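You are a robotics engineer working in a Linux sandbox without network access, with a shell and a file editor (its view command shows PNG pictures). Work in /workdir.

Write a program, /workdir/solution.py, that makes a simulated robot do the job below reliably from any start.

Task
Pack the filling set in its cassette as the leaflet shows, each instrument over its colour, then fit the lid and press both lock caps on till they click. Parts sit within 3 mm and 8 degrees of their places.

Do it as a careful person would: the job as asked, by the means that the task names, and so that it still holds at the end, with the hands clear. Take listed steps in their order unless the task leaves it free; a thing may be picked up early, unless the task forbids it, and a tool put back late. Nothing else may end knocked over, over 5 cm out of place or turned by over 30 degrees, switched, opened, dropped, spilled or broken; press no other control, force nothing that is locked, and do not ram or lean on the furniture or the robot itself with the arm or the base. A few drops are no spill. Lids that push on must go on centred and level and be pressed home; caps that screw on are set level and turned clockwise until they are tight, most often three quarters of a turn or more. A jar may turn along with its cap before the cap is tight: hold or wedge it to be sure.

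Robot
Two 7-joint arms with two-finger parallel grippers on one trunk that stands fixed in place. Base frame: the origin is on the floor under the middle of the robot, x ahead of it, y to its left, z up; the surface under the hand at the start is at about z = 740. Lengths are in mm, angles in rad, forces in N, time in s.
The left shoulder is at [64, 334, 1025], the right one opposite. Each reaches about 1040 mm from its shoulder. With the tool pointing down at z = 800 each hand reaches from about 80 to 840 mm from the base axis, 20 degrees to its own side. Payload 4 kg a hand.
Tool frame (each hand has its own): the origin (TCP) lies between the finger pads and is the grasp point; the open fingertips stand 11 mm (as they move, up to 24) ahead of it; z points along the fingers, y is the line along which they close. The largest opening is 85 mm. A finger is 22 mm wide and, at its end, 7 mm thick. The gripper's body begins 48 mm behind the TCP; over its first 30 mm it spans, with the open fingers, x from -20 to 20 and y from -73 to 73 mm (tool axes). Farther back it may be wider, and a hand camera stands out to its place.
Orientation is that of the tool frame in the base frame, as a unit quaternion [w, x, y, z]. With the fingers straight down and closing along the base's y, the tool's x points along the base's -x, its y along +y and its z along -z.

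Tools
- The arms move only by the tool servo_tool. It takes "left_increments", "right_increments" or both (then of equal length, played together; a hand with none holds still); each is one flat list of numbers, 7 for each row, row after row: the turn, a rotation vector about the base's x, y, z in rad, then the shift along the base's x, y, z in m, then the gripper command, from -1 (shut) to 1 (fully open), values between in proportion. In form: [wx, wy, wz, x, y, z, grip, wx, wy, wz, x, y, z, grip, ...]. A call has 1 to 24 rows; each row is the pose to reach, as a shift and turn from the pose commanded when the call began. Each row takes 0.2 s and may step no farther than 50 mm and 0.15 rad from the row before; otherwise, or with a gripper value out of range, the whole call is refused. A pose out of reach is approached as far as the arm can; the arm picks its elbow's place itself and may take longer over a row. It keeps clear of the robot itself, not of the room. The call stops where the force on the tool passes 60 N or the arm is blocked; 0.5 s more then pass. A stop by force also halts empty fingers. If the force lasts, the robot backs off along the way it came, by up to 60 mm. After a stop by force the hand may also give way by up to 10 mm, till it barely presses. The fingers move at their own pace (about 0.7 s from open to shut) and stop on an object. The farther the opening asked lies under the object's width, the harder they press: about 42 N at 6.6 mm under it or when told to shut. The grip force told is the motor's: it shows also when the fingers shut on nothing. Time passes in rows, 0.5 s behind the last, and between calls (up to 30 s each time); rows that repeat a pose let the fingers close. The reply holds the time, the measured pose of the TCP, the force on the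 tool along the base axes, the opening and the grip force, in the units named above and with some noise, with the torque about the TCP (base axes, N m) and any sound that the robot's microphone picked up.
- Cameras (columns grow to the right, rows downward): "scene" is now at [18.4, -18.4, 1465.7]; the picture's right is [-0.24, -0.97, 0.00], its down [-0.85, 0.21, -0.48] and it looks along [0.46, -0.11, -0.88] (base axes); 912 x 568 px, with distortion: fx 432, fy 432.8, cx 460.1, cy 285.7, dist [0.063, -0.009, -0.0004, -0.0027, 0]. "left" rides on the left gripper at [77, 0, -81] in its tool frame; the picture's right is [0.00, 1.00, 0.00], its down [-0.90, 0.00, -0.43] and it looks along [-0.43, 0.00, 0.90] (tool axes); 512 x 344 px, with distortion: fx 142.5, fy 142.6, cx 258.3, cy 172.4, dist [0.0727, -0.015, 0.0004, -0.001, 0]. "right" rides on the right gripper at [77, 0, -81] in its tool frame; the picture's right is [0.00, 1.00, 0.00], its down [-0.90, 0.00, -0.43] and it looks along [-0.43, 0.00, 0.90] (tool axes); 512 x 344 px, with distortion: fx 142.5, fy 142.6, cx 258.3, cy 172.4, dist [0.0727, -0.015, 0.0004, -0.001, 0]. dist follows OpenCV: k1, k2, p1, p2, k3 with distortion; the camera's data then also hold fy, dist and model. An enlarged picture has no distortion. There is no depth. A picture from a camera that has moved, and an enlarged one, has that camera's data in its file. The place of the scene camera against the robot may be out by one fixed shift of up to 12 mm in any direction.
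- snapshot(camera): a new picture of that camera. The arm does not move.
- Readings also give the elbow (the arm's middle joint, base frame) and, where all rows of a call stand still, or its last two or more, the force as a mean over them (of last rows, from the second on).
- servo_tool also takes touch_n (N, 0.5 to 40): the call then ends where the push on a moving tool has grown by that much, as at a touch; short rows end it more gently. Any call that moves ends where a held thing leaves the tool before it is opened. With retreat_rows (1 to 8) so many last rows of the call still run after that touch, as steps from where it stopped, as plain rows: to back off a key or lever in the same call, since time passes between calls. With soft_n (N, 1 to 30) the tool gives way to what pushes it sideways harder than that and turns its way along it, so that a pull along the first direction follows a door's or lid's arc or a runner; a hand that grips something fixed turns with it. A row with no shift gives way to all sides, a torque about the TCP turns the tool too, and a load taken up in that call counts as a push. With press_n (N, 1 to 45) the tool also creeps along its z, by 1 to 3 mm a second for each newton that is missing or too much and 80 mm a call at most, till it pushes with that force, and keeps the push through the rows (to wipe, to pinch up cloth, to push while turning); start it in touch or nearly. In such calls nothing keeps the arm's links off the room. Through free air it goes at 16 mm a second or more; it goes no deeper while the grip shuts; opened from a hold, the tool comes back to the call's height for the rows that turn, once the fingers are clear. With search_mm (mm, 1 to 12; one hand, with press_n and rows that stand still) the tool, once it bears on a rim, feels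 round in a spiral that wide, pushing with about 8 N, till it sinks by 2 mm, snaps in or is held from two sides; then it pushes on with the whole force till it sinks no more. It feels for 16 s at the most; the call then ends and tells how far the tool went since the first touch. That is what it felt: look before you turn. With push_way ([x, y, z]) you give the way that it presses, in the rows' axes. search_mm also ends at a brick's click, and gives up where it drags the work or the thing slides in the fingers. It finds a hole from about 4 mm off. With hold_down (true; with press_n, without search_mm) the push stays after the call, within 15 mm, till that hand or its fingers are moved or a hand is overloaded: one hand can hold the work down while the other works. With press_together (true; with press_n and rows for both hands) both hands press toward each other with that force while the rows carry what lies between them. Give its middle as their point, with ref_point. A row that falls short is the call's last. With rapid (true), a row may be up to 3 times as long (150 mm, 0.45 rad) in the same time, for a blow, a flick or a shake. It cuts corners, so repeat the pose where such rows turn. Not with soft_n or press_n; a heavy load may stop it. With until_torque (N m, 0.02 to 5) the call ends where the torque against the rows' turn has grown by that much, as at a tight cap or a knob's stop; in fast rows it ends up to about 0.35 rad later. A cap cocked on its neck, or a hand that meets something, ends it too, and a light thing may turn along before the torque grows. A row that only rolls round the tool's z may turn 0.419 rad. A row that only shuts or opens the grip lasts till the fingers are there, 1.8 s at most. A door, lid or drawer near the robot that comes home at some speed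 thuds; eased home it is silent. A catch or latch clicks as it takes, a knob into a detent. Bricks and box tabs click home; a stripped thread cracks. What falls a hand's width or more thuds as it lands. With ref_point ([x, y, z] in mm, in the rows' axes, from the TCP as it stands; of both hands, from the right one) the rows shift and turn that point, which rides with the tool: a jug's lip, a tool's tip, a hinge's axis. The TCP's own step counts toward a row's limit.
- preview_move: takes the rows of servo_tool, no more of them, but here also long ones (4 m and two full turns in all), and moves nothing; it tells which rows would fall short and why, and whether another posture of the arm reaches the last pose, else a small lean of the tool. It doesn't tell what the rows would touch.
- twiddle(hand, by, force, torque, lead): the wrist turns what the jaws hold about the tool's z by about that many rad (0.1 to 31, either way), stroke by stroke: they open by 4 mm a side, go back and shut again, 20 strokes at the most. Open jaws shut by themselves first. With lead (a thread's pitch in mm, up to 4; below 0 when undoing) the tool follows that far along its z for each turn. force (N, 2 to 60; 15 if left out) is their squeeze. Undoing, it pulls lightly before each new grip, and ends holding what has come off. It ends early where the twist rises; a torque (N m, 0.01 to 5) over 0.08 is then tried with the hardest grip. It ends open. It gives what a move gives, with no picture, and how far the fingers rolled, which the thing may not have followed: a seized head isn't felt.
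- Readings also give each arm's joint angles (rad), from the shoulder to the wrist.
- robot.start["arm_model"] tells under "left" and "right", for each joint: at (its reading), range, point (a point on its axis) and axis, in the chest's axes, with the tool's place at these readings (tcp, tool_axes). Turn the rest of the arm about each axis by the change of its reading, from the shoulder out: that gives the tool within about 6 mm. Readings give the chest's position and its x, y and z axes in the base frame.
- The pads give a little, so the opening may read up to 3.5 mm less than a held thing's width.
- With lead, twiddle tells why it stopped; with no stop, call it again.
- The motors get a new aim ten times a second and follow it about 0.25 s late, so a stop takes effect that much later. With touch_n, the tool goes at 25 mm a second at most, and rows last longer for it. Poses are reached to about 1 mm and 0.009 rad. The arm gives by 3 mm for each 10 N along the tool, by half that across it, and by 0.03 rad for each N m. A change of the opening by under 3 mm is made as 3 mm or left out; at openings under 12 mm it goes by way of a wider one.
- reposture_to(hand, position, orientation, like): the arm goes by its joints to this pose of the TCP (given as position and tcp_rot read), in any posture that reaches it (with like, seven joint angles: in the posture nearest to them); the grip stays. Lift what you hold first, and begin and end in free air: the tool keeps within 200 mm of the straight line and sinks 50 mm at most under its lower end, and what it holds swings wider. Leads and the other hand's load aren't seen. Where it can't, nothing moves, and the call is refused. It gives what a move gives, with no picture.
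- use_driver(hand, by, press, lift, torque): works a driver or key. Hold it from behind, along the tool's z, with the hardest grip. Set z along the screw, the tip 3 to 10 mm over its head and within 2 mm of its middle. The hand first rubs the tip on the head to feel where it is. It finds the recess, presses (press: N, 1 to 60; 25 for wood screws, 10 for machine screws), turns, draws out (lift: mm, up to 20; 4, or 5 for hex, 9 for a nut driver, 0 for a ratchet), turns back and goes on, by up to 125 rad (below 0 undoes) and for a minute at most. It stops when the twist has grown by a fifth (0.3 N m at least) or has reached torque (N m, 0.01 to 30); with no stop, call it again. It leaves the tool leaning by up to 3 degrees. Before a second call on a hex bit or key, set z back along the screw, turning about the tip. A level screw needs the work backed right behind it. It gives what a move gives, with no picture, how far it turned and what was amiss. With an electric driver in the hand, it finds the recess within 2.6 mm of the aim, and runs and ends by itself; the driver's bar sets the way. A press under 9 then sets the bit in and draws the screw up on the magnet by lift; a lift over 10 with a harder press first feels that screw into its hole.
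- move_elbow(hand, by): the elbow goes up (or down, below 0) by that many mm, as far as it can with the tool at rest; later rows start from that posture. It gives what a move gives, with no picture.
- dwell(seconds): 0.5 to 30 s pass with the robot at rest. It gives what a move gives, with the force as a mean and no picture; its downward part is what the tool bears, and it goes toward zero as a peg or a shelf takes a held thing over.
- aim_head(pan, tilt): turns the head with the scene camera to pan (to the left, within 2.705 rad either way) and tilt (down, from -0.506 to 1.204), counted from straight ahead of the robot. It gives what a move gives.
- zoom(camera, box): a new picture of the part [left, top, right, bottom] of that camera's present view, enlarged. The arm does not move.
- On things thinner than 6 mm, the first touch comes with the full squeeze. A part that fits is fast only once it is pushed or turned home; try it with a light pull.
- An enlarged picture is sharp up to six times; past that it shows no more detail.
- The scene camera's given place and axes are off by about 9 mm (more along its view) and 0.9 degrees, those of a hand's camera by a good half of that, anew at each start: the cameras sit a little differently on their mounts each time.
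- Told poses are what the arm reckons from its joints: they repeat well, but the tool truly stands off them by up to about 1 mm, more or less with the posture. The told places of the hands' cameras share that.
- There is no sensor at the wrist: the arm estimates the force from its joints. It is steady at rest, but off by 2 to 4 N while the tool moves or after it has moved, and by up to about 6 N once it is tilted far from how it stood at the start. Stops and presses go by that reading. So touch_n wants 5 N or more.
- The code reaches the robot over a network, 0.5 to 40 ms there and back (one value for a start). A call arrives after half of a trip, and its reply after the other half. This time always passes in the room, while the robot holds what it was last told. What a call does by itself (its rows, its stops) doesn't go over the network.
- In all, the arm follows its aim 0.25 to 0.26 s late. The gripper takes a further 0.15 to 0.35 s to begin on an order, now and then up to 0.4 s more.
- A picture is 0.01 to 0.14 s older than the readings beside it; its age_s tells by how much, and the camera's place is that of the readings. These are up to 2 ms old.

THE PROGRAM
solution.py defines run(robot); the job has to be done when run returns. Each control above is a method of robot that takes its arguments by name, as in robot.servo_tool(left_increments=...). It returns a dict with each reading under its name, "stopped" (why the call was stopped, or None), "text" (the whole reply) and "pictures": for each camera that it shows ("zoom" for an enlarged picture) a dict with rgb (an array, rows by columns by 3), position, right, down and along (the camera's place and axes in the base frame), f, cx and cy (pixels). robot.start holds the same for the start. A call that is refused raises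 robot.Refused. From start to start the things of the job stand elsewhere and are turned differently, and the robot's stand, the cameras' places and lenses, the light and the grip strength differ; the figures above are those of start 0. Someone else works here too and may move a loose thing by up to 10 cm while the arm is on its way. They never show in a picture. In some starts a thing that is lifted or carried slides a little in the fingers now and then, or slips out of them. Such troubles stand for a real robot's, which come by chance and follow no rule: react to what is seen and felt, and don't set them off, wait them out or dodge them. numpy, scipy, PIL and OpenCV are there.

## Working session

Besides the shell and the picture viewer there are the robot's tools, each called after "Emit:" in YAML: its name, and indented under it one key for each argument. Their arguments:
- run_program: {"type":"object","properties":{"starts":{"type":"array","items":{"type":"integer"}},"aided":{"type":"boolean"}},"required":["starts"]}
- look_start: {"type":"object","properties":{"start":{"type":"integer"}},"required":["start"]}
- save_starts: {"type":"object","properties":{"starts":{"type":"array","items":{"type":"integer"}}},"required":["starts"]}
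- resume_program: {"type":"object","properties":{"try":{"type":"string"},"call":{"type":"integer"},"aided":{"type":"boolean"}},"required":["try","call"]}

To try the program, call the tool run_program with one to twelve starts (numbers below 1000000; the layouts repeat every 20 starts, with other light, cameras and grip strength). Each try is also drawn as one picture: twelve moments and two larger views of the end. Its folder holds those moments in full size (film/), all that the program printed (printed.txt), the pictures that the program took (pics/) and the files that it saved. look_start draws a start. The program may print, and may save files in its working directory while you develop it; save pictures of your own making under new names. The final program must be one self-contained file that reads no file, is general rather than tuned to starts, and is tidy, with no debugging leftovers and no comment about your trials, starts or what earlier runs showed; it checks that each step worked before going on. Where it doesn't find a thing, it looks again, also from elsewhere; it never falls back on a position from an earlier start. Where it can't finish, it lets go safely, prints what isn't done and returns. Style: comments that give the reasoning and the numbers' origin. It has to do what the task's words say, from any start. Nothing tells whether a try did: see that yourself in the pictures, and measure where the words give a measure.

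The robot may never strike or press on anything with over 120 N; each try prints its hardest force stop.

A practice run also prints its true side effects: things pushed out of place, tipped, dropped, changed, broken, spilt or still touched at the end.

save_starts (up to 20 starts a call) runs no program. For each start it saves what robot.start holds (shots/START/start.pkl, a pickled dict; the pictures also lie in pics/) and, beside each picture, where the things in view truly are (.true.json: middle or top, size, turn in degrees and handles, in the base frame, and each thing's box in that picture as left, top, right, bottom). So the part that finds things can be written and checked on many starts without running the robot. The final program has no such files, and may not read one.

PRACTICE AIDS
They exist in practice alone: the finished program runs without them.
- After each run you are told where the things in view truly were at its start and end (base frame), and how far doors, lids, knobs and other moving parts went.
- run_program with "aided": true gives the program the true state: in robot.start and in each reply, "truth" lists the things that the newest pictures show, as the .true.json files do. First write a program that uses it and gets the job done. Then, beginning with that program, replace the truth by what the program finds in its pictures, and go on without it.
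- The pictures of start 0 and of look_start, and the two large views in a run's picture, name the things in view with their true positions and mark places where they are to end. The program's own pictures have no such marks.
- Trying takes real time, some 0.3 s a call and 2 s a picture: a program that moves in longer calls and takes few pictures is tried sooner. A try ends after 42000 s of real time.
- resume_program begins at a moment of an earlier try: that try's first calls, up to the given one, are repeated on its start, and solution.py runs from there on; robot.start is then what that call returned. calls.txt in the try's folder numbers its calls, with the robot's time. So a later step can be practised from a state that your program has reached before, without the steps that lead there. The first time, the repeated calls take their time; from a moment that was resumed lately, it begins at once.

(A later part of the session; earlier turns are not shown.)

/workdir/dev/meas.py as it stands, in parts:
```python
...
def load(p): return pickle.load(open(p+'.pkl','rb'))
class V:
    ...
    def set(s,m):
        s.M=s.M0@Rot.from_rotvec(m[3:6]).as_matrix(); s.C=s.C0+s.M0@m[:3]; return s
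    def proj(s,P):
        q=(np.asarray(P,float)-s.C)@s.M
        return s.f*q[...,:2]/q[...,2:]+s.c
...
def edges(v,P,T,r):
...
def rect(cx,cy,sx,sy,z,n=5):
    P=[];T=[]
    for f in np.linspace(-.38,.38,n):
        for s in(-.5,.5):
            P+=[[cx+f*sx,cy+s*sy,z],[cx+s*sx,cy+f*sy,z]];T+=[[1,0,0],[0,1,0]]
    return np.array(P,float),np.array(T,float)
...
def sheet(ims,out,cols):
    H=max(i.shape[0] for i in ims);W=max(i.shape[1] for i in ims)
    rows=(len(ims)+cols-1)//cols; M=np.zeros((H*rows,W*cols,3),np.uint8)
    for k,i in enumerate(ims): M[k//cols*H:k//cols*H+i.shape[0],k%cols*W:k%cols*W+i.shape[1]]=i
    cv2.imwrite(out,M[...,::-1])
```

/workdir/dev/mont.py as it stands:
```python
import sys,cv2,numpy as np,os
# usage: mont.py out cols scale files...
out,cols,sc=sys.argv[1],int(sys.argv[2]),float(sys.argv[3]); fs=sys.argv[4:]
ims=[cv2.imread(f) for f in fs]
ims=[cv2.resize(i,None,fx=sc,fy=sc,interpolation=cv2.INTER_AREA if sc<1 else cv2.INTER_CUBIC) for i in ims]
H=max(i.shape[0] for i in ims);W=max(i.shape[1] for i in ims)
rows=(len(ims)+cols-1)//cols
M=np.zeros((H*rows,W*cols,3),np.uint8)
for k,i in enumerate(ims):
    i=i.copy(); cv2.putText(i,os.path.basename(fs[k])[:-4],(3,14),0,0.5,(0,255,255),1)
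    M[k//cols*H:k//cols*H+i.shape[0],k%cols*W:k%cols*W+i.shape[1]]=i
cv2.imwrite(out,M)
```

Emit:
run_program:
  starts: [11]

```text
start 11: the program ran to its end; ended at 145 s after 127 calls; force stops 0; side effects: none; picture: runs/005_start11/film.png
truly, at the start (base frame, mm): small bur holder middle [341.0, -100.0, 762.0], turned -90.0 degrees; small steel pot middle [370.0, -198.0, 762.0], turned 0.0 degrees; indicator card middle [291.0, -100.0, 762.0], turned -90.0 degrees; notched rack middle [338.0, 20.0, 759.0], turned 0.0 degrees; notched rack middle [288.0, 20.0, 759.0], turned 0.0 degrees; red handled mirror middle [361.0, -291.0, 763.0], turned -90.0 degrees; orange handled probe middle [451.0, -290.0, 763.0], turned -90.0 degrees; yellow handled probe middle [540.0, -289.0, 763.0], turned -90.0 degrees; green handled excavator middle [316.0, -277.0, 763.0], turned -90.0 degrees; blue handled plugger middle [496.0, -277.0, 763.0], turned -90.0 degrees; purple handled burnisher middle [406.0, -277.0, 763.0], turned -90.0 degrees; slotted steel lid middle [449.0, 203.0, 760.0], turned 0.0 degrees; lock cap middle [288.0, 235.0, 757.0], turned -90.0 degrees; lock cap middle [288.0, 165.0, 757.0], turned -90.0 degrees; leaflet middle [692.0, -43.0, 873.0], turned -89.0 degrees; filling set cassette middle [474.0, -35.0, 771.0], turned -90.0 degrees
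truly, at the end (base frame, mm): small bur holder middle [341.0, -100.0, 762.0], turned -90.0 degrees; small steel pot middle [370.0, -198.0, 762.0], turned 0.0 degrees; indicator card middle [291.0, -100.0, 762.0], turned -90.0 degrees; notched rack middle [338.0, 20.0, 759.0], turned 0.0 degrees; notched rack middle [288.0, 20.0, 759.0], turned 0.0 degrees; red handled mirror middle [361.0, -291.0, 763.0], turned -90.0 degrees; orange handled probe middle [451.0, -290.0, 763.0], turned -90.0 degrees; yellow handled probe middle [540.0, -289.0, 763.0], turned -90.0 degrees; green handled excavator middle [316.0, -277.0, 763.0], turned -90.0 degrees; blue handled plugger middle [496.0, -277.0, 763.0], turned -90.0 degrees; purple handled burnisher middle [406.0, -277.0, 763.0], turned -90.0 degrees; slotted steel lid middle [449.0, 203.0, 760.0], turned 0.0 degrees; lock cap middle [288.0, 235.0, 757.0], turned -90.0 degrees; lock cap middle [288.0, 165.0, 757.0], turned -90.0 degrees; work board middle [416.0, -35.0, 751.0], turned -90.0 degrees; filling set cassette middle [474.0, -35.0, 771.0], turned -90.0 degrees
was blocked (upper arm on something outside); the commanded pose is now the measured one t 107.1
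right -> [ 330. -480.  830.] got [333.3, -472.0, 834.3] [0.008, 1.0, -0.004, -0.001] F [0.4, 1.9, -1.9] w 40.3 0.1 stopped in row 2 (right hand): the arm was blocked (upper arm on something outside); the commanded pose is now the measured one t 108.1
right -> [ 330. -480.  830.] got [335.2, -476.0, 834.7] [0.01, 1.0, 0.013, 0.004] F [-0.6, 2.0, 0.0] w 20.3 0.0 stopped in row 3 (right hand): the arm was blocked (upper arm on something outside); the commanded pose is now the measured one t 109.1
right -> [ 330. -480.  830.] got [333.9, -479.1, 834.3] [0.008, 1.0, 0.011, 0.004] F [-0.1, 0.3, -1.8] w 10.4 0.0 stopped in row 3 (right hand): the arm was blocked (upper arm on something outside); the commanded pose is now the measured one t 111.1
right -> [ 330. -420.  950.] got [330.1, -419.2, 950.2] [0.001, 1.0, -0.002, -0.001] F [-0.7, -0.7, -2.4] w 85.3 0.0 None t 112.6
left -> [400. 200. 950.] got [399.7, 199.3, 950.0] [-0.001, -0.706, 0.708, 0.001] F [0.2, -1.5, -0.4] w 85.3 0.0 None t 114.4
left -> [474.  -57.  878.6] got [473.2, -57.6, 878.7] [0.0, -0.706, 0.708, 0.0] F [-0.5, 0.6, -0.5] w 85.3 0.1 None t 116.9
left -> [ 474.  -108.5  857.4] got [473.4, -108.7, 857.5] [0.151, -0.689, 0.692, 0.153] F [0.5, 0.1, -1.9] w 85.3 0.1 None t 118.9
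left -> [496.  -35.  878.6] got [495.7, -35.5, 879.1] [-0.001, 1.0, -0.001, 0.001] F [-1.6, -0.1, -0.4] w 85.3 0.2 None t 122.5
left -> [474.  -13.  878.6] got [473.2, -13.6, 878.8] [-0.001, 0.71, 0.705, 0.0] F [1.9, -1.6, -0.5] w 85.3 0.1 None t 126.0
left -> [449.  225.  878.6] got [448.9, 224.8, 878.4] [-0.001, 0.71, 0.705, 0.0] F [0.4, -1.6, 1.0] w 85.3 0.0 None t 128.4
left -> [471.  203.  878.6] got [470.1, 202.1, 878.7] [-0.002, 1.0, -0.002, 0.0] F [-0.2, -0.1, -0.3] w 85.3 0.0 None t 131.9
left -> [449.  181.  878.6] got [448.2, 180.2, 879.4] [-0.001, -0.706, 0.708, 0.0] F [1.5, -0.3, 0.2] w 85.3 0.1 None t 135.5
left -> [449.  120.6 858.6] got [448.7, 120.7, 858.5] [0.18, -0.682, 0.685, 0.182] F [-0.1, -1.2, -1.6] w 85.3 0.0 None t 137.4
left -> [449.  237.6 843.7] got [448.3, 237.0, 843.5] [-0.155, -0.688, 0.691, -0.156] F [0.7, -1.4, 0.0] w 85.3 0.0 None t 140.0
left -> [339.  237.6 835.7] got [337.8, 235.4, 836.5] [-0.153, -0.686, 0.694, -0.155] F [-0.7, 0.3, 0.4] w 85.3 0.0 None t 141.8
left -> [339.  120.6 850.6] got [338.9, 120.1, 850.6] [0.184, -0.681, 0.685, 0.184] F [0.7, -2.2, -0.8] w 85.3 0.2 None t 144.7
```

```bash
cd /workdir; cd runs/005_start11; grep raised printed.txt; python3 ../../dev/mont.py ../../pics/m1.png 3 1 *_s.png *_e.png;python3 ../../dev/mont.py ../../pics/m2.png 3 1 {rack,bur,card,green,red,purple,orange,blue,yellow,handle,tab}_t.png lid0.png
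```

```text
(no output)
```

```bash
cd /workdir; cut -c1-200 runs/005_start11/printed.txt | sed -n 1,55p; ls runs/005_start11/film
```

```text
left -> [ 350.  330. 1050.] got [349.6, 329.8, 1050.3] [-0.001, -0.498, 0.867, -0.002] F [-0.1, -0.8, -0.4] w 85.3 0.0 None t 2.4
right -> [ 470. -200.  950.] got [469.3, -199.6, 950.2] [0.002, 0.708, 0.706, -0.002] F [-0.1, -0.6, -0.7] w 85.3 0.0 None t 5.5
right -> [474.  -13.  878.6] got [473.6, -13.0, 878.2] [0.001, 0.708, 0.706, -0.001] F [0.6, 1.1, -0.3] w 85.3 0.0 None t 7.8
right -> [474.  -68.5 876. ] got [473.9, -69.0, 876.1] [-0.154, 0.69, 0.691, 0.152] F [1.1, 0.8, -0.4] w 85.3 0.1 None t 9.8
right -> [474.   38.5 857.4] got [473.7, 38.5, 857.9] [0.153, 0.69, 0.69, -0.153] F [-0.1, -0.3, -0.2] w 85.3 0.1 None t 12.3
right -> [552.   18.2 826.4] got [552.0, 17.8, 826.3] [0.001, 0.708, 0.706, 0.001] F [-0.6, 1.5, -1.6] w 85.3 0.0 None t 14.3
right -> [552.  -12.6 817.7] got [551.6, -12.7, 818.0] [-0.155, 0.69, 0.69, 0.157] F [-0.2, 1.9, -0.3] w 85.3 0.0 None t 16.2
right -> [552.  -43.8 826.4] got [552.2, -43.9, 826.7] [0.0, 0.708, 0.706, 0.0] F [0.9, 0.1, -1.0] w 85.3 0.0 None t 18.2
right -> [552.  -74.6 817.7] got [551.7, -75.1, 817.8] [-0.158, 0.689, 0.69, 0.154] F [-0.7, 0.0, -2.7] w 85.3 0.1 None t 20.1
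right -> [ 552.  -102.8  826.4] got [551.8, -103.2, 826.8] [0.0, 0.707, 0.707, 0.0] F [-0.5, 0.5, -1.6] w 85.3 0.1 None t 22.1
right -> [ 552.  -133.6  817.7] got [552.2, -134.1, 817.6] [-0.158, 0.689, 0.69, 0.154] F [-1.6, 0.8, -0.7] w 85.3 0.1 None t 24.1
right -> [400.    3.2 826.4] got [400.0, 2.8, 826.7] [0.0, 0.708, 0.706, -0.001] F [1.6, -0.2, -1.8] w 85.3 0.1 None t 26.4
right -> [400.  -27.6 817.7] got [399.5, -27.7, 818.1] [-0.156, 0.69, 0.69, 0.156] F [0.6, 0.8, -0.9] w 85.3 0.0 None t 28.4
right -> [525.    3.2 826.4] got [524.9, 2.9, 826.3] [0.0, 0.708, 0.706, 0.0] F [-0.9, -0.8, -0.3] w 85.3 0.0 None t 30.3
right -> [525.  -27.6 817.7] got [524.5, -27.5, 817.7] [-0.157, 0.689, 0.691, 0.154] F [-2.8, 0.6, 0.7] w 85.3 0.0 None t 32.3
right -> [ 474.  -148.8  857.4] got [474.2, -149.4, 857.4] [-0.001, 0.707, 0.707, 0.002] F [-1.1, 2.2, -0.8] w 85.3 0.0 None t 34.2
right -> [ 474.  -179.6  848.7] got [473.7, -179.5, 848.3] [-0.154, 0.691, 0.689, 0.155] F [-0.3, 1.4, -1.0] w 85.3 0.1 None t 36.2
right -> [474.   71.2 857.4] got [473.5, 71.3, 857.1] [0.001, 0.707, 0.707, 0.0] F [-1.3, 0.4, -0.9] w 85.3 0.0 None t 38.8
right -> [474.   40.4 848.7] got [474.0, 40.0, 849.2] [-0.155, 0.692, 0.688, 0.155] F [-0.5, 1.4, -0.4] w 85.3 0.2 None t 40.7
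right -> [ 400. -100.  900.] got [399.9, -100.7, 900.9] [0.001, 0.924, 0.383, -0.001] F [1.0, 2.6, -0.6] w 85.3 0.1 None t 42.9
right -> [370.4  20.  856.6] got [370.5, 19.6, 856.5] [0.001, 0.966, 0.002, -0.26] F [0.9, -0.8, 0.0] w 85.3 0.0 None t 45.4
right -> [370.4 -30.  856.6] got [370.2, -30.2, 856.2] [0.001, 0.966, 0.002, -0.26] F [1.3, 2.5, -1.9] w 85.3 0.0 None t 46.9
right -> [ 423.4 -100.   858.6] got [423.7, -100.4, 858.5] [0.001, 0.966, 0.002, -0.26] F [-0.6, 1.4, -2.7] w 85.3 0.0 None t 48.7
right -> [ 373.4 -100.   858.6] got [373.2, -100.2, 858.5] [0.001, 0.966, 0.002, -0.26] F [-0.5, 1.6, -2.9] w 85.3 0.2 None t 50.3
right -> [370.4 165.  856.6] got [369.9, 164.6, 856.9] [0.0, 0.966, 0.001, -0.26] F [-1.1, 1.7, -1.7] w 85.3 0.1 None t 52.8
right -> [ 452.4 -198.   860.6] got [451.9, -198.1, 861.1] [0.0, 0.966, 0.001, -0.26] F [1.2, 1.8, -0.8] w 85.3 0.0 None t 56.0
right -> [ 398.4 -310.   858.6] got [398.4, -310.3, 858.7] [0.0, 0.966, 0.001, -0.26] F [0.4, 1.4, -2.4] w 85.3 0.0 None t 57.9
right -> [303.4  20.  851.7] got [303.5, 20.1, 852.1] [0.001, 0.975, 0.0, 0.221] F [-1.8, 0.2, -1.5] w 85.3 0.0 None t 61.3
right -> [ 306.4 -100.   853.7] got [305.7, -100.2, 853.7] [0.001, 0.975, 0.0, 0.221] F [0.1, 0.3, 0.0] w 85.3 0.1 None t 63.2
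right -> [ 256.4 -100.   853.7] got [256.4, -101.0, 853.8] [0.001, 0.975, 0.0, 0.221] F [2.1, -0.4, -0.4] w 85.3 0.0 None t 64.8
right -> [ 281.4 -277.   856.7] got [260.1, -126.7, 854.2] [0.002, 0.976, 0.0, 0.219] F [-1.8, 2.5, -1.0] w 85.3 0.1 None t 66.6
right -> [ 326.4 -277.   856.7] got [304.7, -127.0, 854.2] [0.002, 0.976, 0.0, 0.219] F [-0.1, 0.7, -2.3] w 85.3 0.0 None t 68.1
right -> [ 371.4 -277.   856.7] got [350.0, -126.6, 854.1] [0.002, 0.976, 0.0, 0.219] F [-0.6, 0.6, -2.1] w 85.3 0.0 None t 69.7
right -> [ 416.4 -277.   856.7] got [395.2, -127.3, 854.5] [0.002, 0.976, 0.0, 0.219] F [-2.3, 1.1, 0.1] w 85.3 0.1 None t 71.2
right -> [ 461.4 -277.   856.7] got [440.1, -126.8, 854.5] [0.002, 0.976, 0.0, 0.219] F [-2.2, 0.4, -0.5] w 85.3 0.2 None t 72.8
right -> [ 505.4 -277.   856.7] got [484.1, -126.2, 854.7] [0.002, 0.976, 0.0, 0.219] F [-1.7, -0.6, -1.0] w 85.3 0.0 None t 74.4
right -> [ 400. -100.  900.] got [378.4, 50.7, 897.6] [0.0, 0.924, -0.383, 0.001] F [1.8, 0.2, -1.7] w 85.3 0.1 None t 76.5
right -> [474.  -57.  878.6] got [452.5, 93.9, 876.1] [-0.001, -0.707, 0.708, 0.0] F [0.4, 1.1, 0.6] w 85.3 0.2 None t 78.8
right -> [ 474.  -108.5  857.4] got [452.5, 42.2, 855.0] [-0.154, 0.691, -0.69, -0.152] F [0.2, 1.2, -0.8] w 85.3 0.2 None t 80.8
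right -> [552.   25.8 826.4] got [530.6, 176.3, 823.9] [0.001, -0.707, 0.707, 0.001] F [0.2, 0.2, -2.2] w 85.3 0.0 None t 83.1
right -> [552.  -36.2 826.4] got [530.6, 114.4, 824.5] [0.001, -0.707, 0.707, 0.001] F [0.5, 1.1, -0.7] w 85.3 0.1 None t 84.7
right -> [552.  -95.2 826.4] got [530.7, 55.6, 824.2] [-0.001, 0.708, -0.706, -0.001] F [-0.9, 0.1, -0.9] w 85.3 0.0 None t 86.2
right -> [400.   10.8 826.4] got [378.5, 161.4, 823.9] [-0.001, 0.708, -0.706, -0.001] F [-1.3, 0.1, -0.7] w 85.3 0.1 None t 88.4
right -> [525.   10.8 826.4] got [503.8, 160.9, 824.0] [0.001, -0.707, 0.707, 0.001] F [0.1, -0.5, -1.3] w 85.3 0.0 None t 90.3
right -> [ 474.  -141.2  857.4] got [452.1, 9.8, 855.4] [-0.001, 0.708, -0.706, -0.001] F [0.0, 1.1, -2.6] w 85.3 0.1 None t 92.5
right -> [474.   78.8 857.4] got [452.9, 229.7, 854.8] [0.001, -0.707, 0.707, 0.001] F [0.5, 0.4, -1.7] w 85.3 0.0 None t 94.9
right -> [ 291.  -182.4  858.6] got [269.9, -32.0, 856.6] [0.183, -0.681, 0.684, 0.184] F [0.9, 0.9, -0.5] w 85.3 0.2 None t 97.9
right -> [ 406.  -392.4  858.6] got [374.1, -224.7, 856.9] [-0.183, 0.684, -0.681, -0.185] F [0.7, 1.6, -0.3] w 85.3 0.0 stopped in row 7 (right hand): the arm was blocked (upper arm on something outs
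right -> [ 400. -100.  900.] got [400.1, -99.1, 899.8] [-0.002, 0.924, -0.383, 0.001] F [0.3, -1.4, -1.8] w 85.3 0.1 None t 102.8
right -> [ 330. -480.  830.] got [336.2, -447.0, 836.7] [0.001, 1.0, -0.029, -0.001] F [-1.0, 3.0, -1.8] w 85.3 0.0 stopped in row 11 (right hand): the arm was blocked (upper arm on something outside)
right -> [ 330. -480.  830.] got [337.1, -456.6, 837.4] [0.009, 1.0, -0.008, 0.003] F [-0.3, 0.1, -0.2] w 60.3 0.0 stopped in row 2 (right hand): the arm was blocked (upper arm on something outside); 
right -> [ 330. -480.  830.] got [333.3, -472.0, 834.3] [0.008, 1.0, -0.004, -0.001] F [0.4, 1.9, -1.9] w 40.3 0.1 stopped in row 2 (right hand): the arm was blocked (upper arm on something outside); 
right -> [ 330. -480.  830.] got [335.2, -476.0, 834.7] [0.01, 1.0, 0.013, 0.004] F [-0.6, 2.0, 0.0] w 20.3 0.0 stopped in row 3 (right hand): the arm was blocked (upper arm on something outside); the
right -> [ 330. -480.  830.] got [333.9, -479.1, 834.3] [0.008, 1.0, 0.011, 0.004] F [-0.1, 0.3, -1.8] w 10.4 0.0 stopped in row 3 (right hand): the arm was blocked (upper arm on something outside); t
right -> [ 330. -420.  950.] got [330.1, -419.2, 950.2] [0.001, 1.0, -0.002, -0.001] F [-0.7, -0.7, -2.4] w 85.3 0.0 None t 112.6
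00_0s.png
01_12s.png
02_24s.png
03_36s.png
04_49s.png
05_61s.png
06_79s.png
07_90s.png
08_105s.png
09_117s.png
10_135s.png
11_145s.png
```

View /workdir/pics/m1.png

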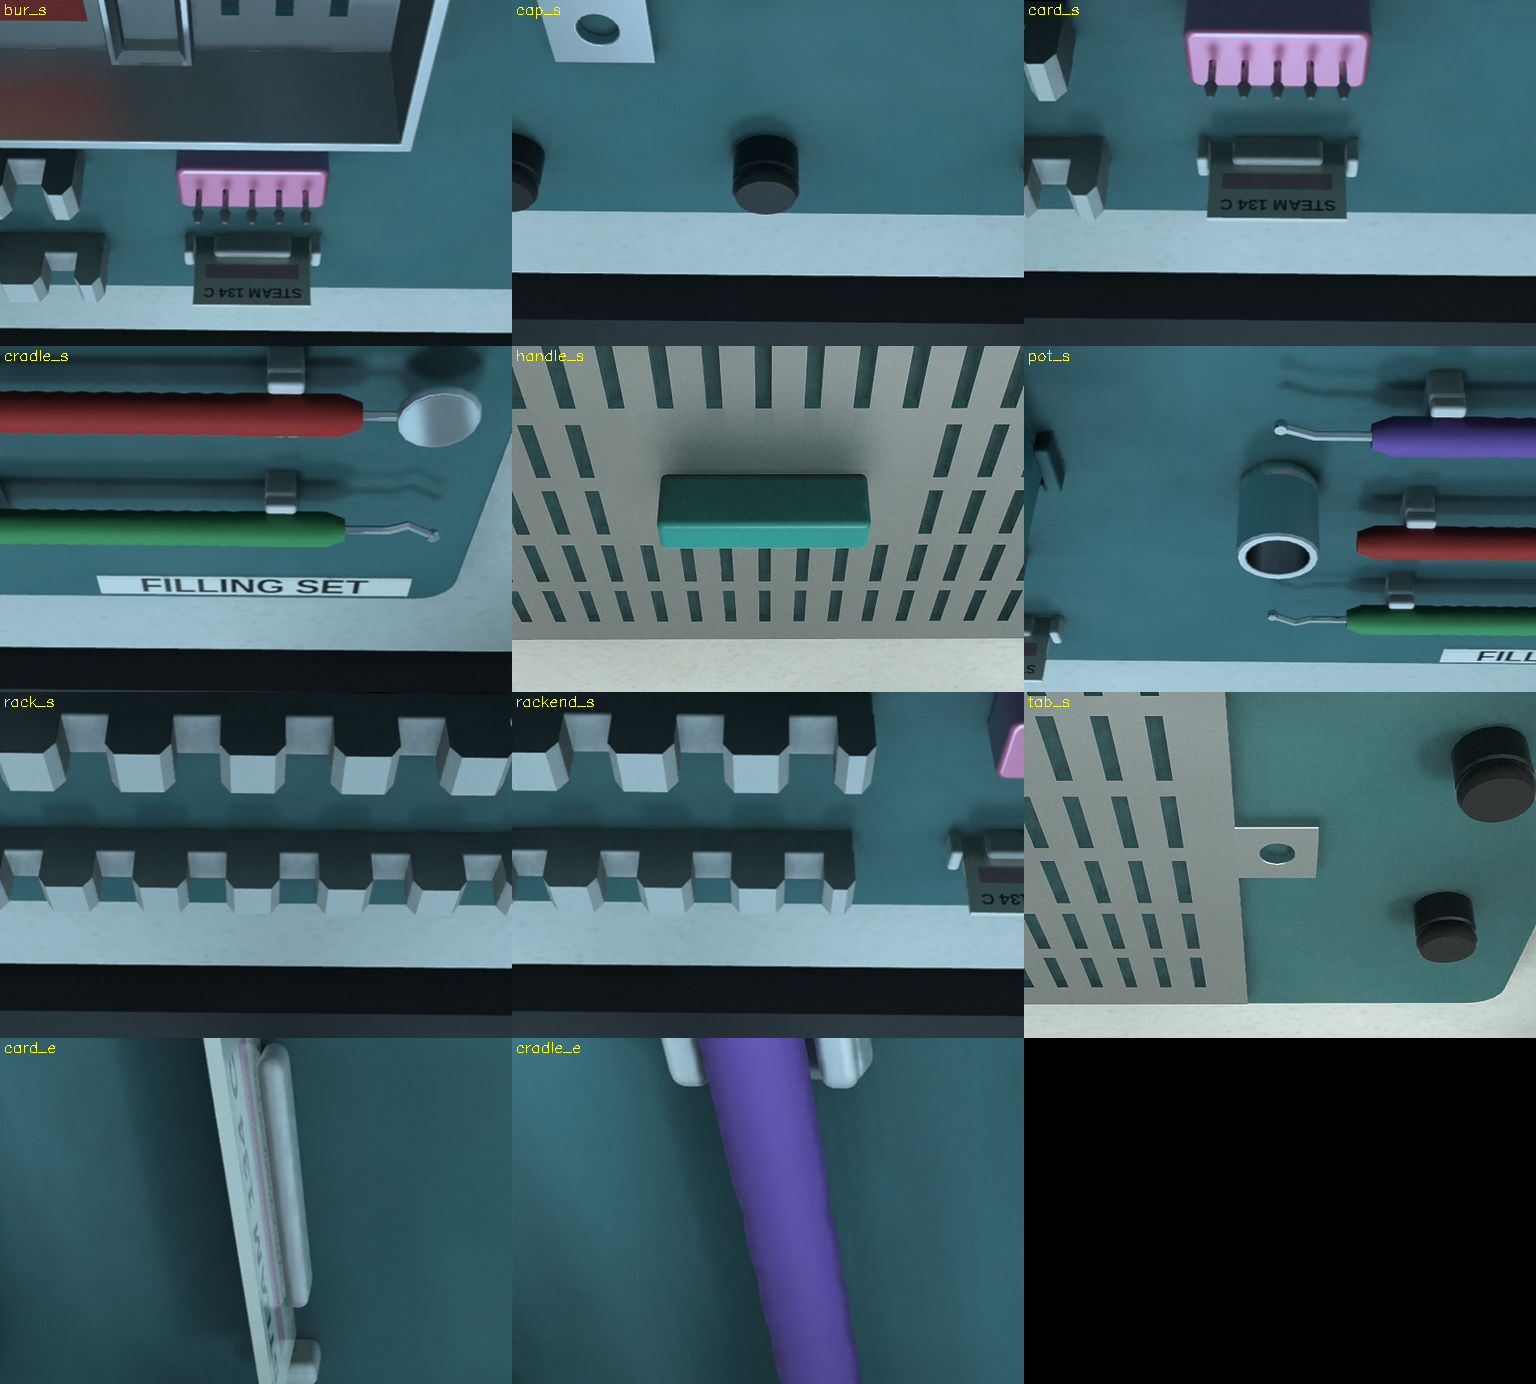

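View /workdir/pics/m2.png

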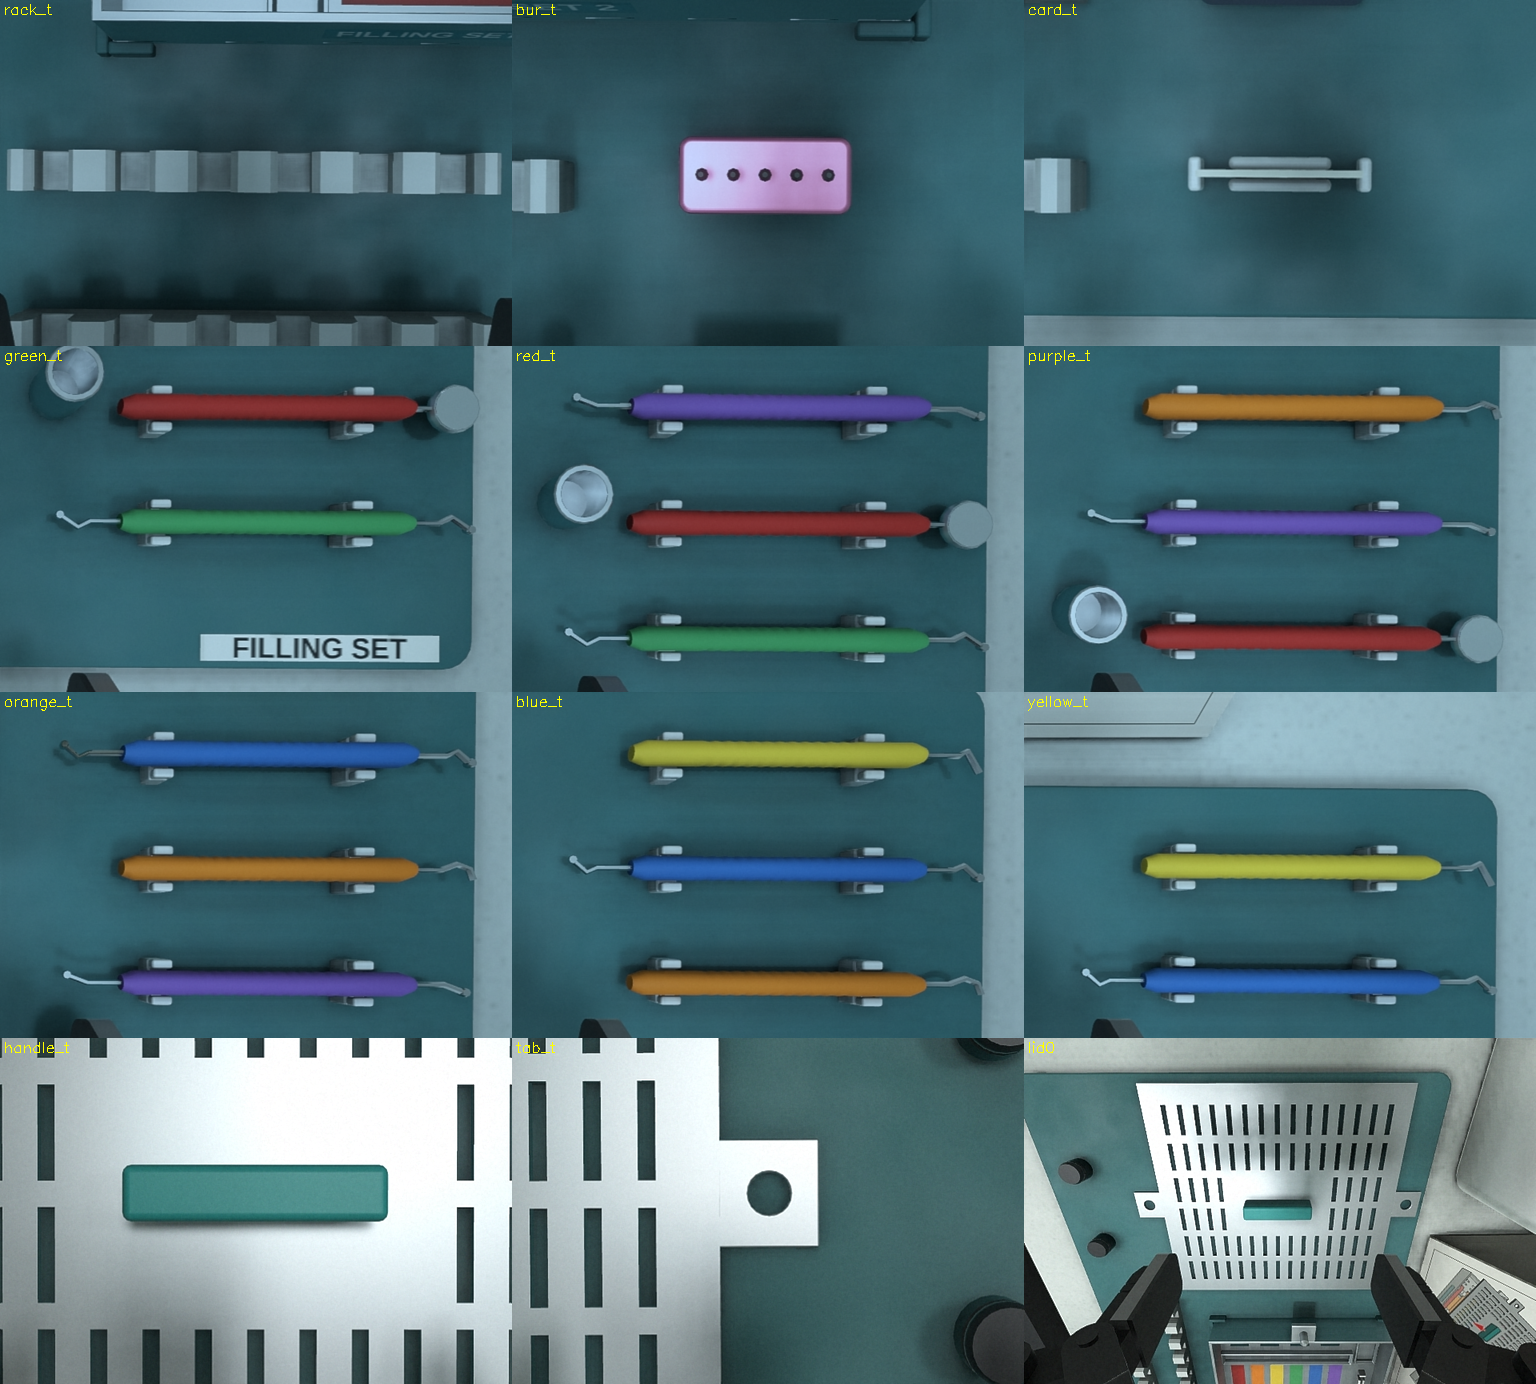

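View /workdir/shots/12/pics/000_scene.png

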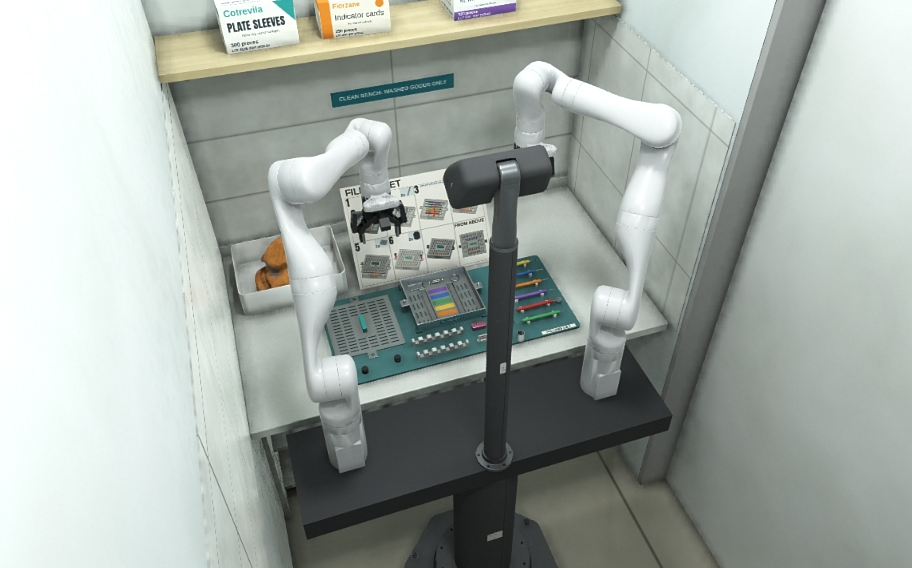

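```bash
cd /workdir; cat > t4.py <<'E'
import sys; sys.path.insert(0,'dev')
from meas import *
np.set_printoptions(precision=4,suppress=True,linewidth=150)
def model():
    P=[];T=[]
    for i in range(6):
        p,t=rect(-74+24*i,0,16,56,0); P.append(p);T.append(t)
    for s in(-1,1):
        for j in range(3):
            for i in range(4):
                p,t=rect(-69+35*i,s*(60+12*j),21.7,3.7,0,3); P.append(p);T.append(t)
    return np.vstack(P),np.vstack(T)
P,T=model()
def world(P,c): 
    R=Rot.from_euler('z',c[3]).as_matrix(); return P@R.T+c[:3],R
out={}
for hand,names in (('right',['c0','c1','c2','c3','c4']+[a+'_'+b for a in('hold','slot','ring','chanA','chanB') for b in 'atb']),('left',['Lc0','Lc1','Lc2','Lc3'])):
    vs=[V(load('runs/005_start11/'+n)) for n in names]
    c0=np.array([473.6,-34.1,752,0.0]); res=[]
    m0=np.array([1.5,.7,1.5,.0025,-.0007,-.0088]) if hand=='right' else np.zeros(6)
    for v,n in zip(vs,names):
        m=m0.copy()
        for r,npt in ((5,120),(4,120),(3,None),(2,None)) if v.f<500 else((5,None),(3,None)):
            Pw,R=world(P[:npt],c0); v.set(m)
            q,nn,ok=edges(v,Pw,T[:npt]@R.T,r)
            f=lambda m: np.r_[((v.set(m).proj(Pw)-q)*nn).sum(1)[ok], (m-m0)[:3]*.2,(m-m0)[3:]*(10 if v.f<500 else 500)]
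            o=least_squares(f,m,loss='soft_l1',f_scale=0.3); m=o.x
        print(n,ok.sum(),np.round(m,4),np.median(abs(o.fun)))
        res.append((q,nn,ok))
    def f(x):
        Pw,R=world(P,x[6:10]); out=[]
        for k,(v,(q,nn,ok)) in enumerate(zip(vs,res)):
            e=x[10+6*k:16+6*k]
            out+=[((v.set(x[:6]+e).proj(Pw)-q)*nn).sum(1)[ok], e[:3]/0.4,e[3:]/0.002]
        return np.concatenate(out)
    o=least_squares(f,np.r_[m0,c0,np.zeros(6*len(vs))],loss='soft_l1',f_scale=0.3,x_scale='jac')
    print(hand,o.cost,np.median(abs(o.fun)),'mount',o.x[:6],'cass',o.x[6:10]); print(o.x[10:].reshape(-1,6))
    out[hand]=(names,o.x)
pickle.dump(out,open('dev/ba5.pkl','wb'))
E
time python3 t4.py
```

```text
c0 261 [ 3.2293 43.7774  9.0083  0.1827 -0.0078 -0.0092] 0.4455926626123968
c1 408 [ 1.8836  1.3449  1.5561  0.0021 -0.0022 -0.0079] 0.08244590618304133
c2 293 [ 2.7865 17.8206  4.3512  0.0982 -0.007  -0.0123] 0.6047760648332562
c3 264 [ 1.3594  0.0165  1.1316 -0.0007  0.0017 -0.0073] 0.08282873730459252
c4 234 [ 0.7721 -0.2038  0.4345 -0.0007  0.0021 -0.0057] 0.07622377655989235
hold_a 30 [ 1.3787  0.7698  1.583   0.0025 -0.0006 -0.0091] 0.13260756606912388
hold_t 26 [ 1.0592  1.3137  1.6448  0.0024 -0.0007 -0.0086] 0.1289854746917684
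hold_b 0 [ 1.5     0.7     1.5     0.0025 -0.0007 -0.0088] 0.0
slot_a 18 [ 1.1088  0.6134  1.7286  0.0025 -0.0008 -0.0087] 0.0613781618162302
slot_t 25 [ 1.2702  1.4119  1.7334  0.0024 -0.0008 -0.0087] 0.07251379625090336
slot_b 3 [ 1.3857  0.6777  1.4823  0.0025 -0.0007 -0.0088] 0.0012439567167081902
ring_a 24 [ 0.9358  0.7338  2.0499  0.0025 -0.0007 -0.0087] 0.15030705281513304
ring_t 21 [ 1.3976  1.1981  2.1063  0.0025 -0.0007 -0.0086] 0.154556552443627
ring_b 2 [ 1.3376  0.4998  1.3293  0.0025 -0.0007 -0.0088] 0.002415658637940299
chanA_a 64 [ 1.4603  0.4935  1.4767  0.0025 -0.0009 -0.0081] 0.2744380063426931
chanA_t 72 [ 1.6668  1.1364  1.9084  0.0023 -0.0007 -0.0079] 0.22748040883646464
chanA_b 52 [ 1.2307  0.2761  1.7217  0.0023 -0.0012 -0.0088] 0.7429648700375848
chanB_a 55 [ 1.3911  0.5223  1.4466  0.0026 -0.0007 -0.0092] 0.21954659356481204
chanB_t 55 [ 1.5634  1.3857  1.3993  0.0024 -0.0008 -0.0086] 0.1761151098072566
chanB_b 36 [ 1.2784 -0.5348  2.7207  0.0025 -0.0008 -0.0087] 0.11205832643203532
right 243.81752272950635 0.16653369650272007 mount [ 1.3312  0.9871  0.7271  0.0024 -0.0008 -0.008 ] cass [473.5016 -33.8173 752.9866  -0.0002]
[[ 0.0847 38.4748  6.9817  0.1614  0.0002 -0.0001]
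 [ 0.1052  0.0603 -0.173  -0.0003  0.0001  0.0002]
 [ 0.0423 16.6716  2.7142  0.0922 -0.0001 -0.0017]
 [ 0.228   0.0677 -0.0599 -0.0009  0.0019  0.0005]
 [-0.132  -0.0186 -0.5363 -0.0014  0.0011  0.0012]
 [-0.0278 -0.0222 -0.0398  0.0001  0.     -0.0005]
 [-0.2183  0.0336 -0.0228 -0.0002 -0.0007  0.0001]
 [-0.     -0.      0.     -0.      0.     -0.    ]
 [-0.1965 -0.1043 -0.0057  0.0004 -0.0007  0.    ]
 [-0.0775  0.0886  0.0111 -0.0004 -0.0004 -0.0001]
 [ 0.0394  0.1032  0.0856 -0.0006  0.0001  0.0001]
 [-0.2821 -0.0385 -0.0024  0.0002 -0.0008  0.0001]
 [ 0.0269 -0.0316  0.027   0.0001  0.0001  0.0001]
 [ 0.025   0.0015  0.0007 -0.      0.0001  0.0001]
 [ 0.0235 -0.2794 -0.1977  0.0004  0.      0.0002]
 [ 0.1921 -0.1144  0.1516  0.0002  0.0004  0.0003]
 [-0.0613  0.0007  0.1173 -0.0005 -0.0005 -0.0002]
 [-0.0095 -0.1922 -0.1781  0.0007 -0.     -0.0009]
 [ 0.1065  0.0735 -0.2198 -0.0003  0.0002 -0.0002]
 [-0.0245 -0.7577  1.0956 -0.     -0.     -0.0001]]
Lc0 280 [-4.5874 59.9232 18.3818  0.268   0.0283 -0.002 ] 0.9170884240198489
Lc1 309 [ 0.7678 21.3931  3.1511  0.0952  0.002  -0.001 ] 0.6205094205472385
Lc2 408 [ 0.7992  2.075  -0.0369 -0.0087  0.0045 -0.0023] 0.06027404339597019
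Lc3 285 [ 6.1984 59.0216 18.6607  0.2633 -0.0209 -0.0071] 0.7469338131477063
left 334.108761022196 0.37145788298285315 mount [  0.6033  87.989  -59.9132   0.1578   0.0099  -0.0137] cass [471.4113 -35.1083 836.5791   0.0115]
[[ -0.0162   0.3936  -0.2083   0.0794   0.0051  -0.0014]
 [  0.5936  -0.1558   7.3014  -0.055    0.0004   0.0035]
 [ -0.0478 -47.1555 -15.7359  -0.1637  -0.0004   0.001 ]
 [ -0.065    0.1827   0.2084   0.0691  -0.0133  -0.0014]]
real	0m8.244s
user	0m13.206s
sys	0m0.271s
```

```bash
cd /workdir; cat >> dev/meas.py <<'E'
def gridp(v,o,a,b,a0,a1,b0,b1,res=12,step=5):
    """plane through o; a runs right, b runs up"""
    o,a,b=[np.array(t,float) for t in(o,a,b)]
    B,A=np.meshgrid(np.arange(b1,b0,-1/res),np.arange(a0,a1,1/res),indexing='ij')
    u=v.proj(o+A[...,None]*a+B[...,None]*b).astype(np.float32)
    im=cv2.remap(v.rgb,u[...,0],u[...,1],cv2.INTER_CUBIC).astype(float)
    im=np.clip(255*(im/np.percentile(im,99.5))**0.6,0,255).astype(np.uint8).copy()
    for y in range(int(np.ceil(b0)),int(b1)+1):
        r=int(round((b1-y)*res)); cv2.line(im,(0,r),(10 if y%step==0 else 4,r),(255,255,0),1)
        if y%step==0:
            cv2.putText(im,str(y),(12,r+4),0,0.35,(255,255,0),1)
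            for x in range(int(np.ceil(a0)),int(a1)+1):
                if x%step==0: cv2.circle(im,(int(round((x-a0)*res)),r),1,(255,0,0),-1)
    for x in range(int(np.ceil(a0)),int(a1)+1):
        c=int(round((x-a0)*res)); cv2.line(im,(c,0),(c,10 if x%step==0 else 4),(255,255,0),1)
        if x%step==0: cv2.putText(im,str(x),(c-8,22),0,0.35,(255,255,0),1)
    return im
E
cat > dev/cal5.py <<'E'
from meas import *
MR=np.array([1.4,.8,1.5,.0025,-.0007,-.0085]); ML=np.array([0.8,2.07,0,-.0087,.0045,-.0023])
def G(n):
    p=load('runs/005_start11/'+n); return V(p,MR if p['hand']=='right' else ML)
O=np.array([473.6,-34.1])
E
cat > t5.py <<'E'
import sys; sys.path.insert(0,'dev')
from cal5 import *
X,Y,Z=np.eye(3)
ims=[gridp(G('rackend_s'),[337.8+6,20.7,750],-Y,Z,25,80,-3,30),
gridp(G('card_s'),[290.8+.8,-99.3,750],-Y,Z,-27,28,-3,30),
gridp(G('card_s'),[340.8,-99.3,750],-Y,Z,-27,28,-3,30),
gridp(G('cap_s'),[287.8,165.7,750],-Y,Z,-27,28,-8,25),
gridp(G('pot_s'),[369.8,-197.3,750],-Y,Z,-27,28,-3,30),
gridp(G('cradle_s'),[360.8,-276.3,750],-Y,Z,30,85,-3,30),
gridp(G('rack_t'),[337.8,20.7,769],-Y,X,25,80,-16,17),
gridp(G('bur_t'),[340.8,-99.3,764],-Y,X,-27,28,-16,17),
gridp(G('card_t'),[290.8,-99.3,774],-Y,X,-27,28,-16,17),
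gridp(G('handle_t'),[449,203,771],X,Y,-15,40,-16,17),
gridp(G('tab_t'),[449,203,751],X,Y,-128,-73,-16,17),
gridp(G('red_t'),[361,-276.3,762.5],-Y,X,-70,-15,-16,17),
]
sheet(ims,'pics/m1.png',3)
E
python3 t5.py
```

```text
(no output)
```

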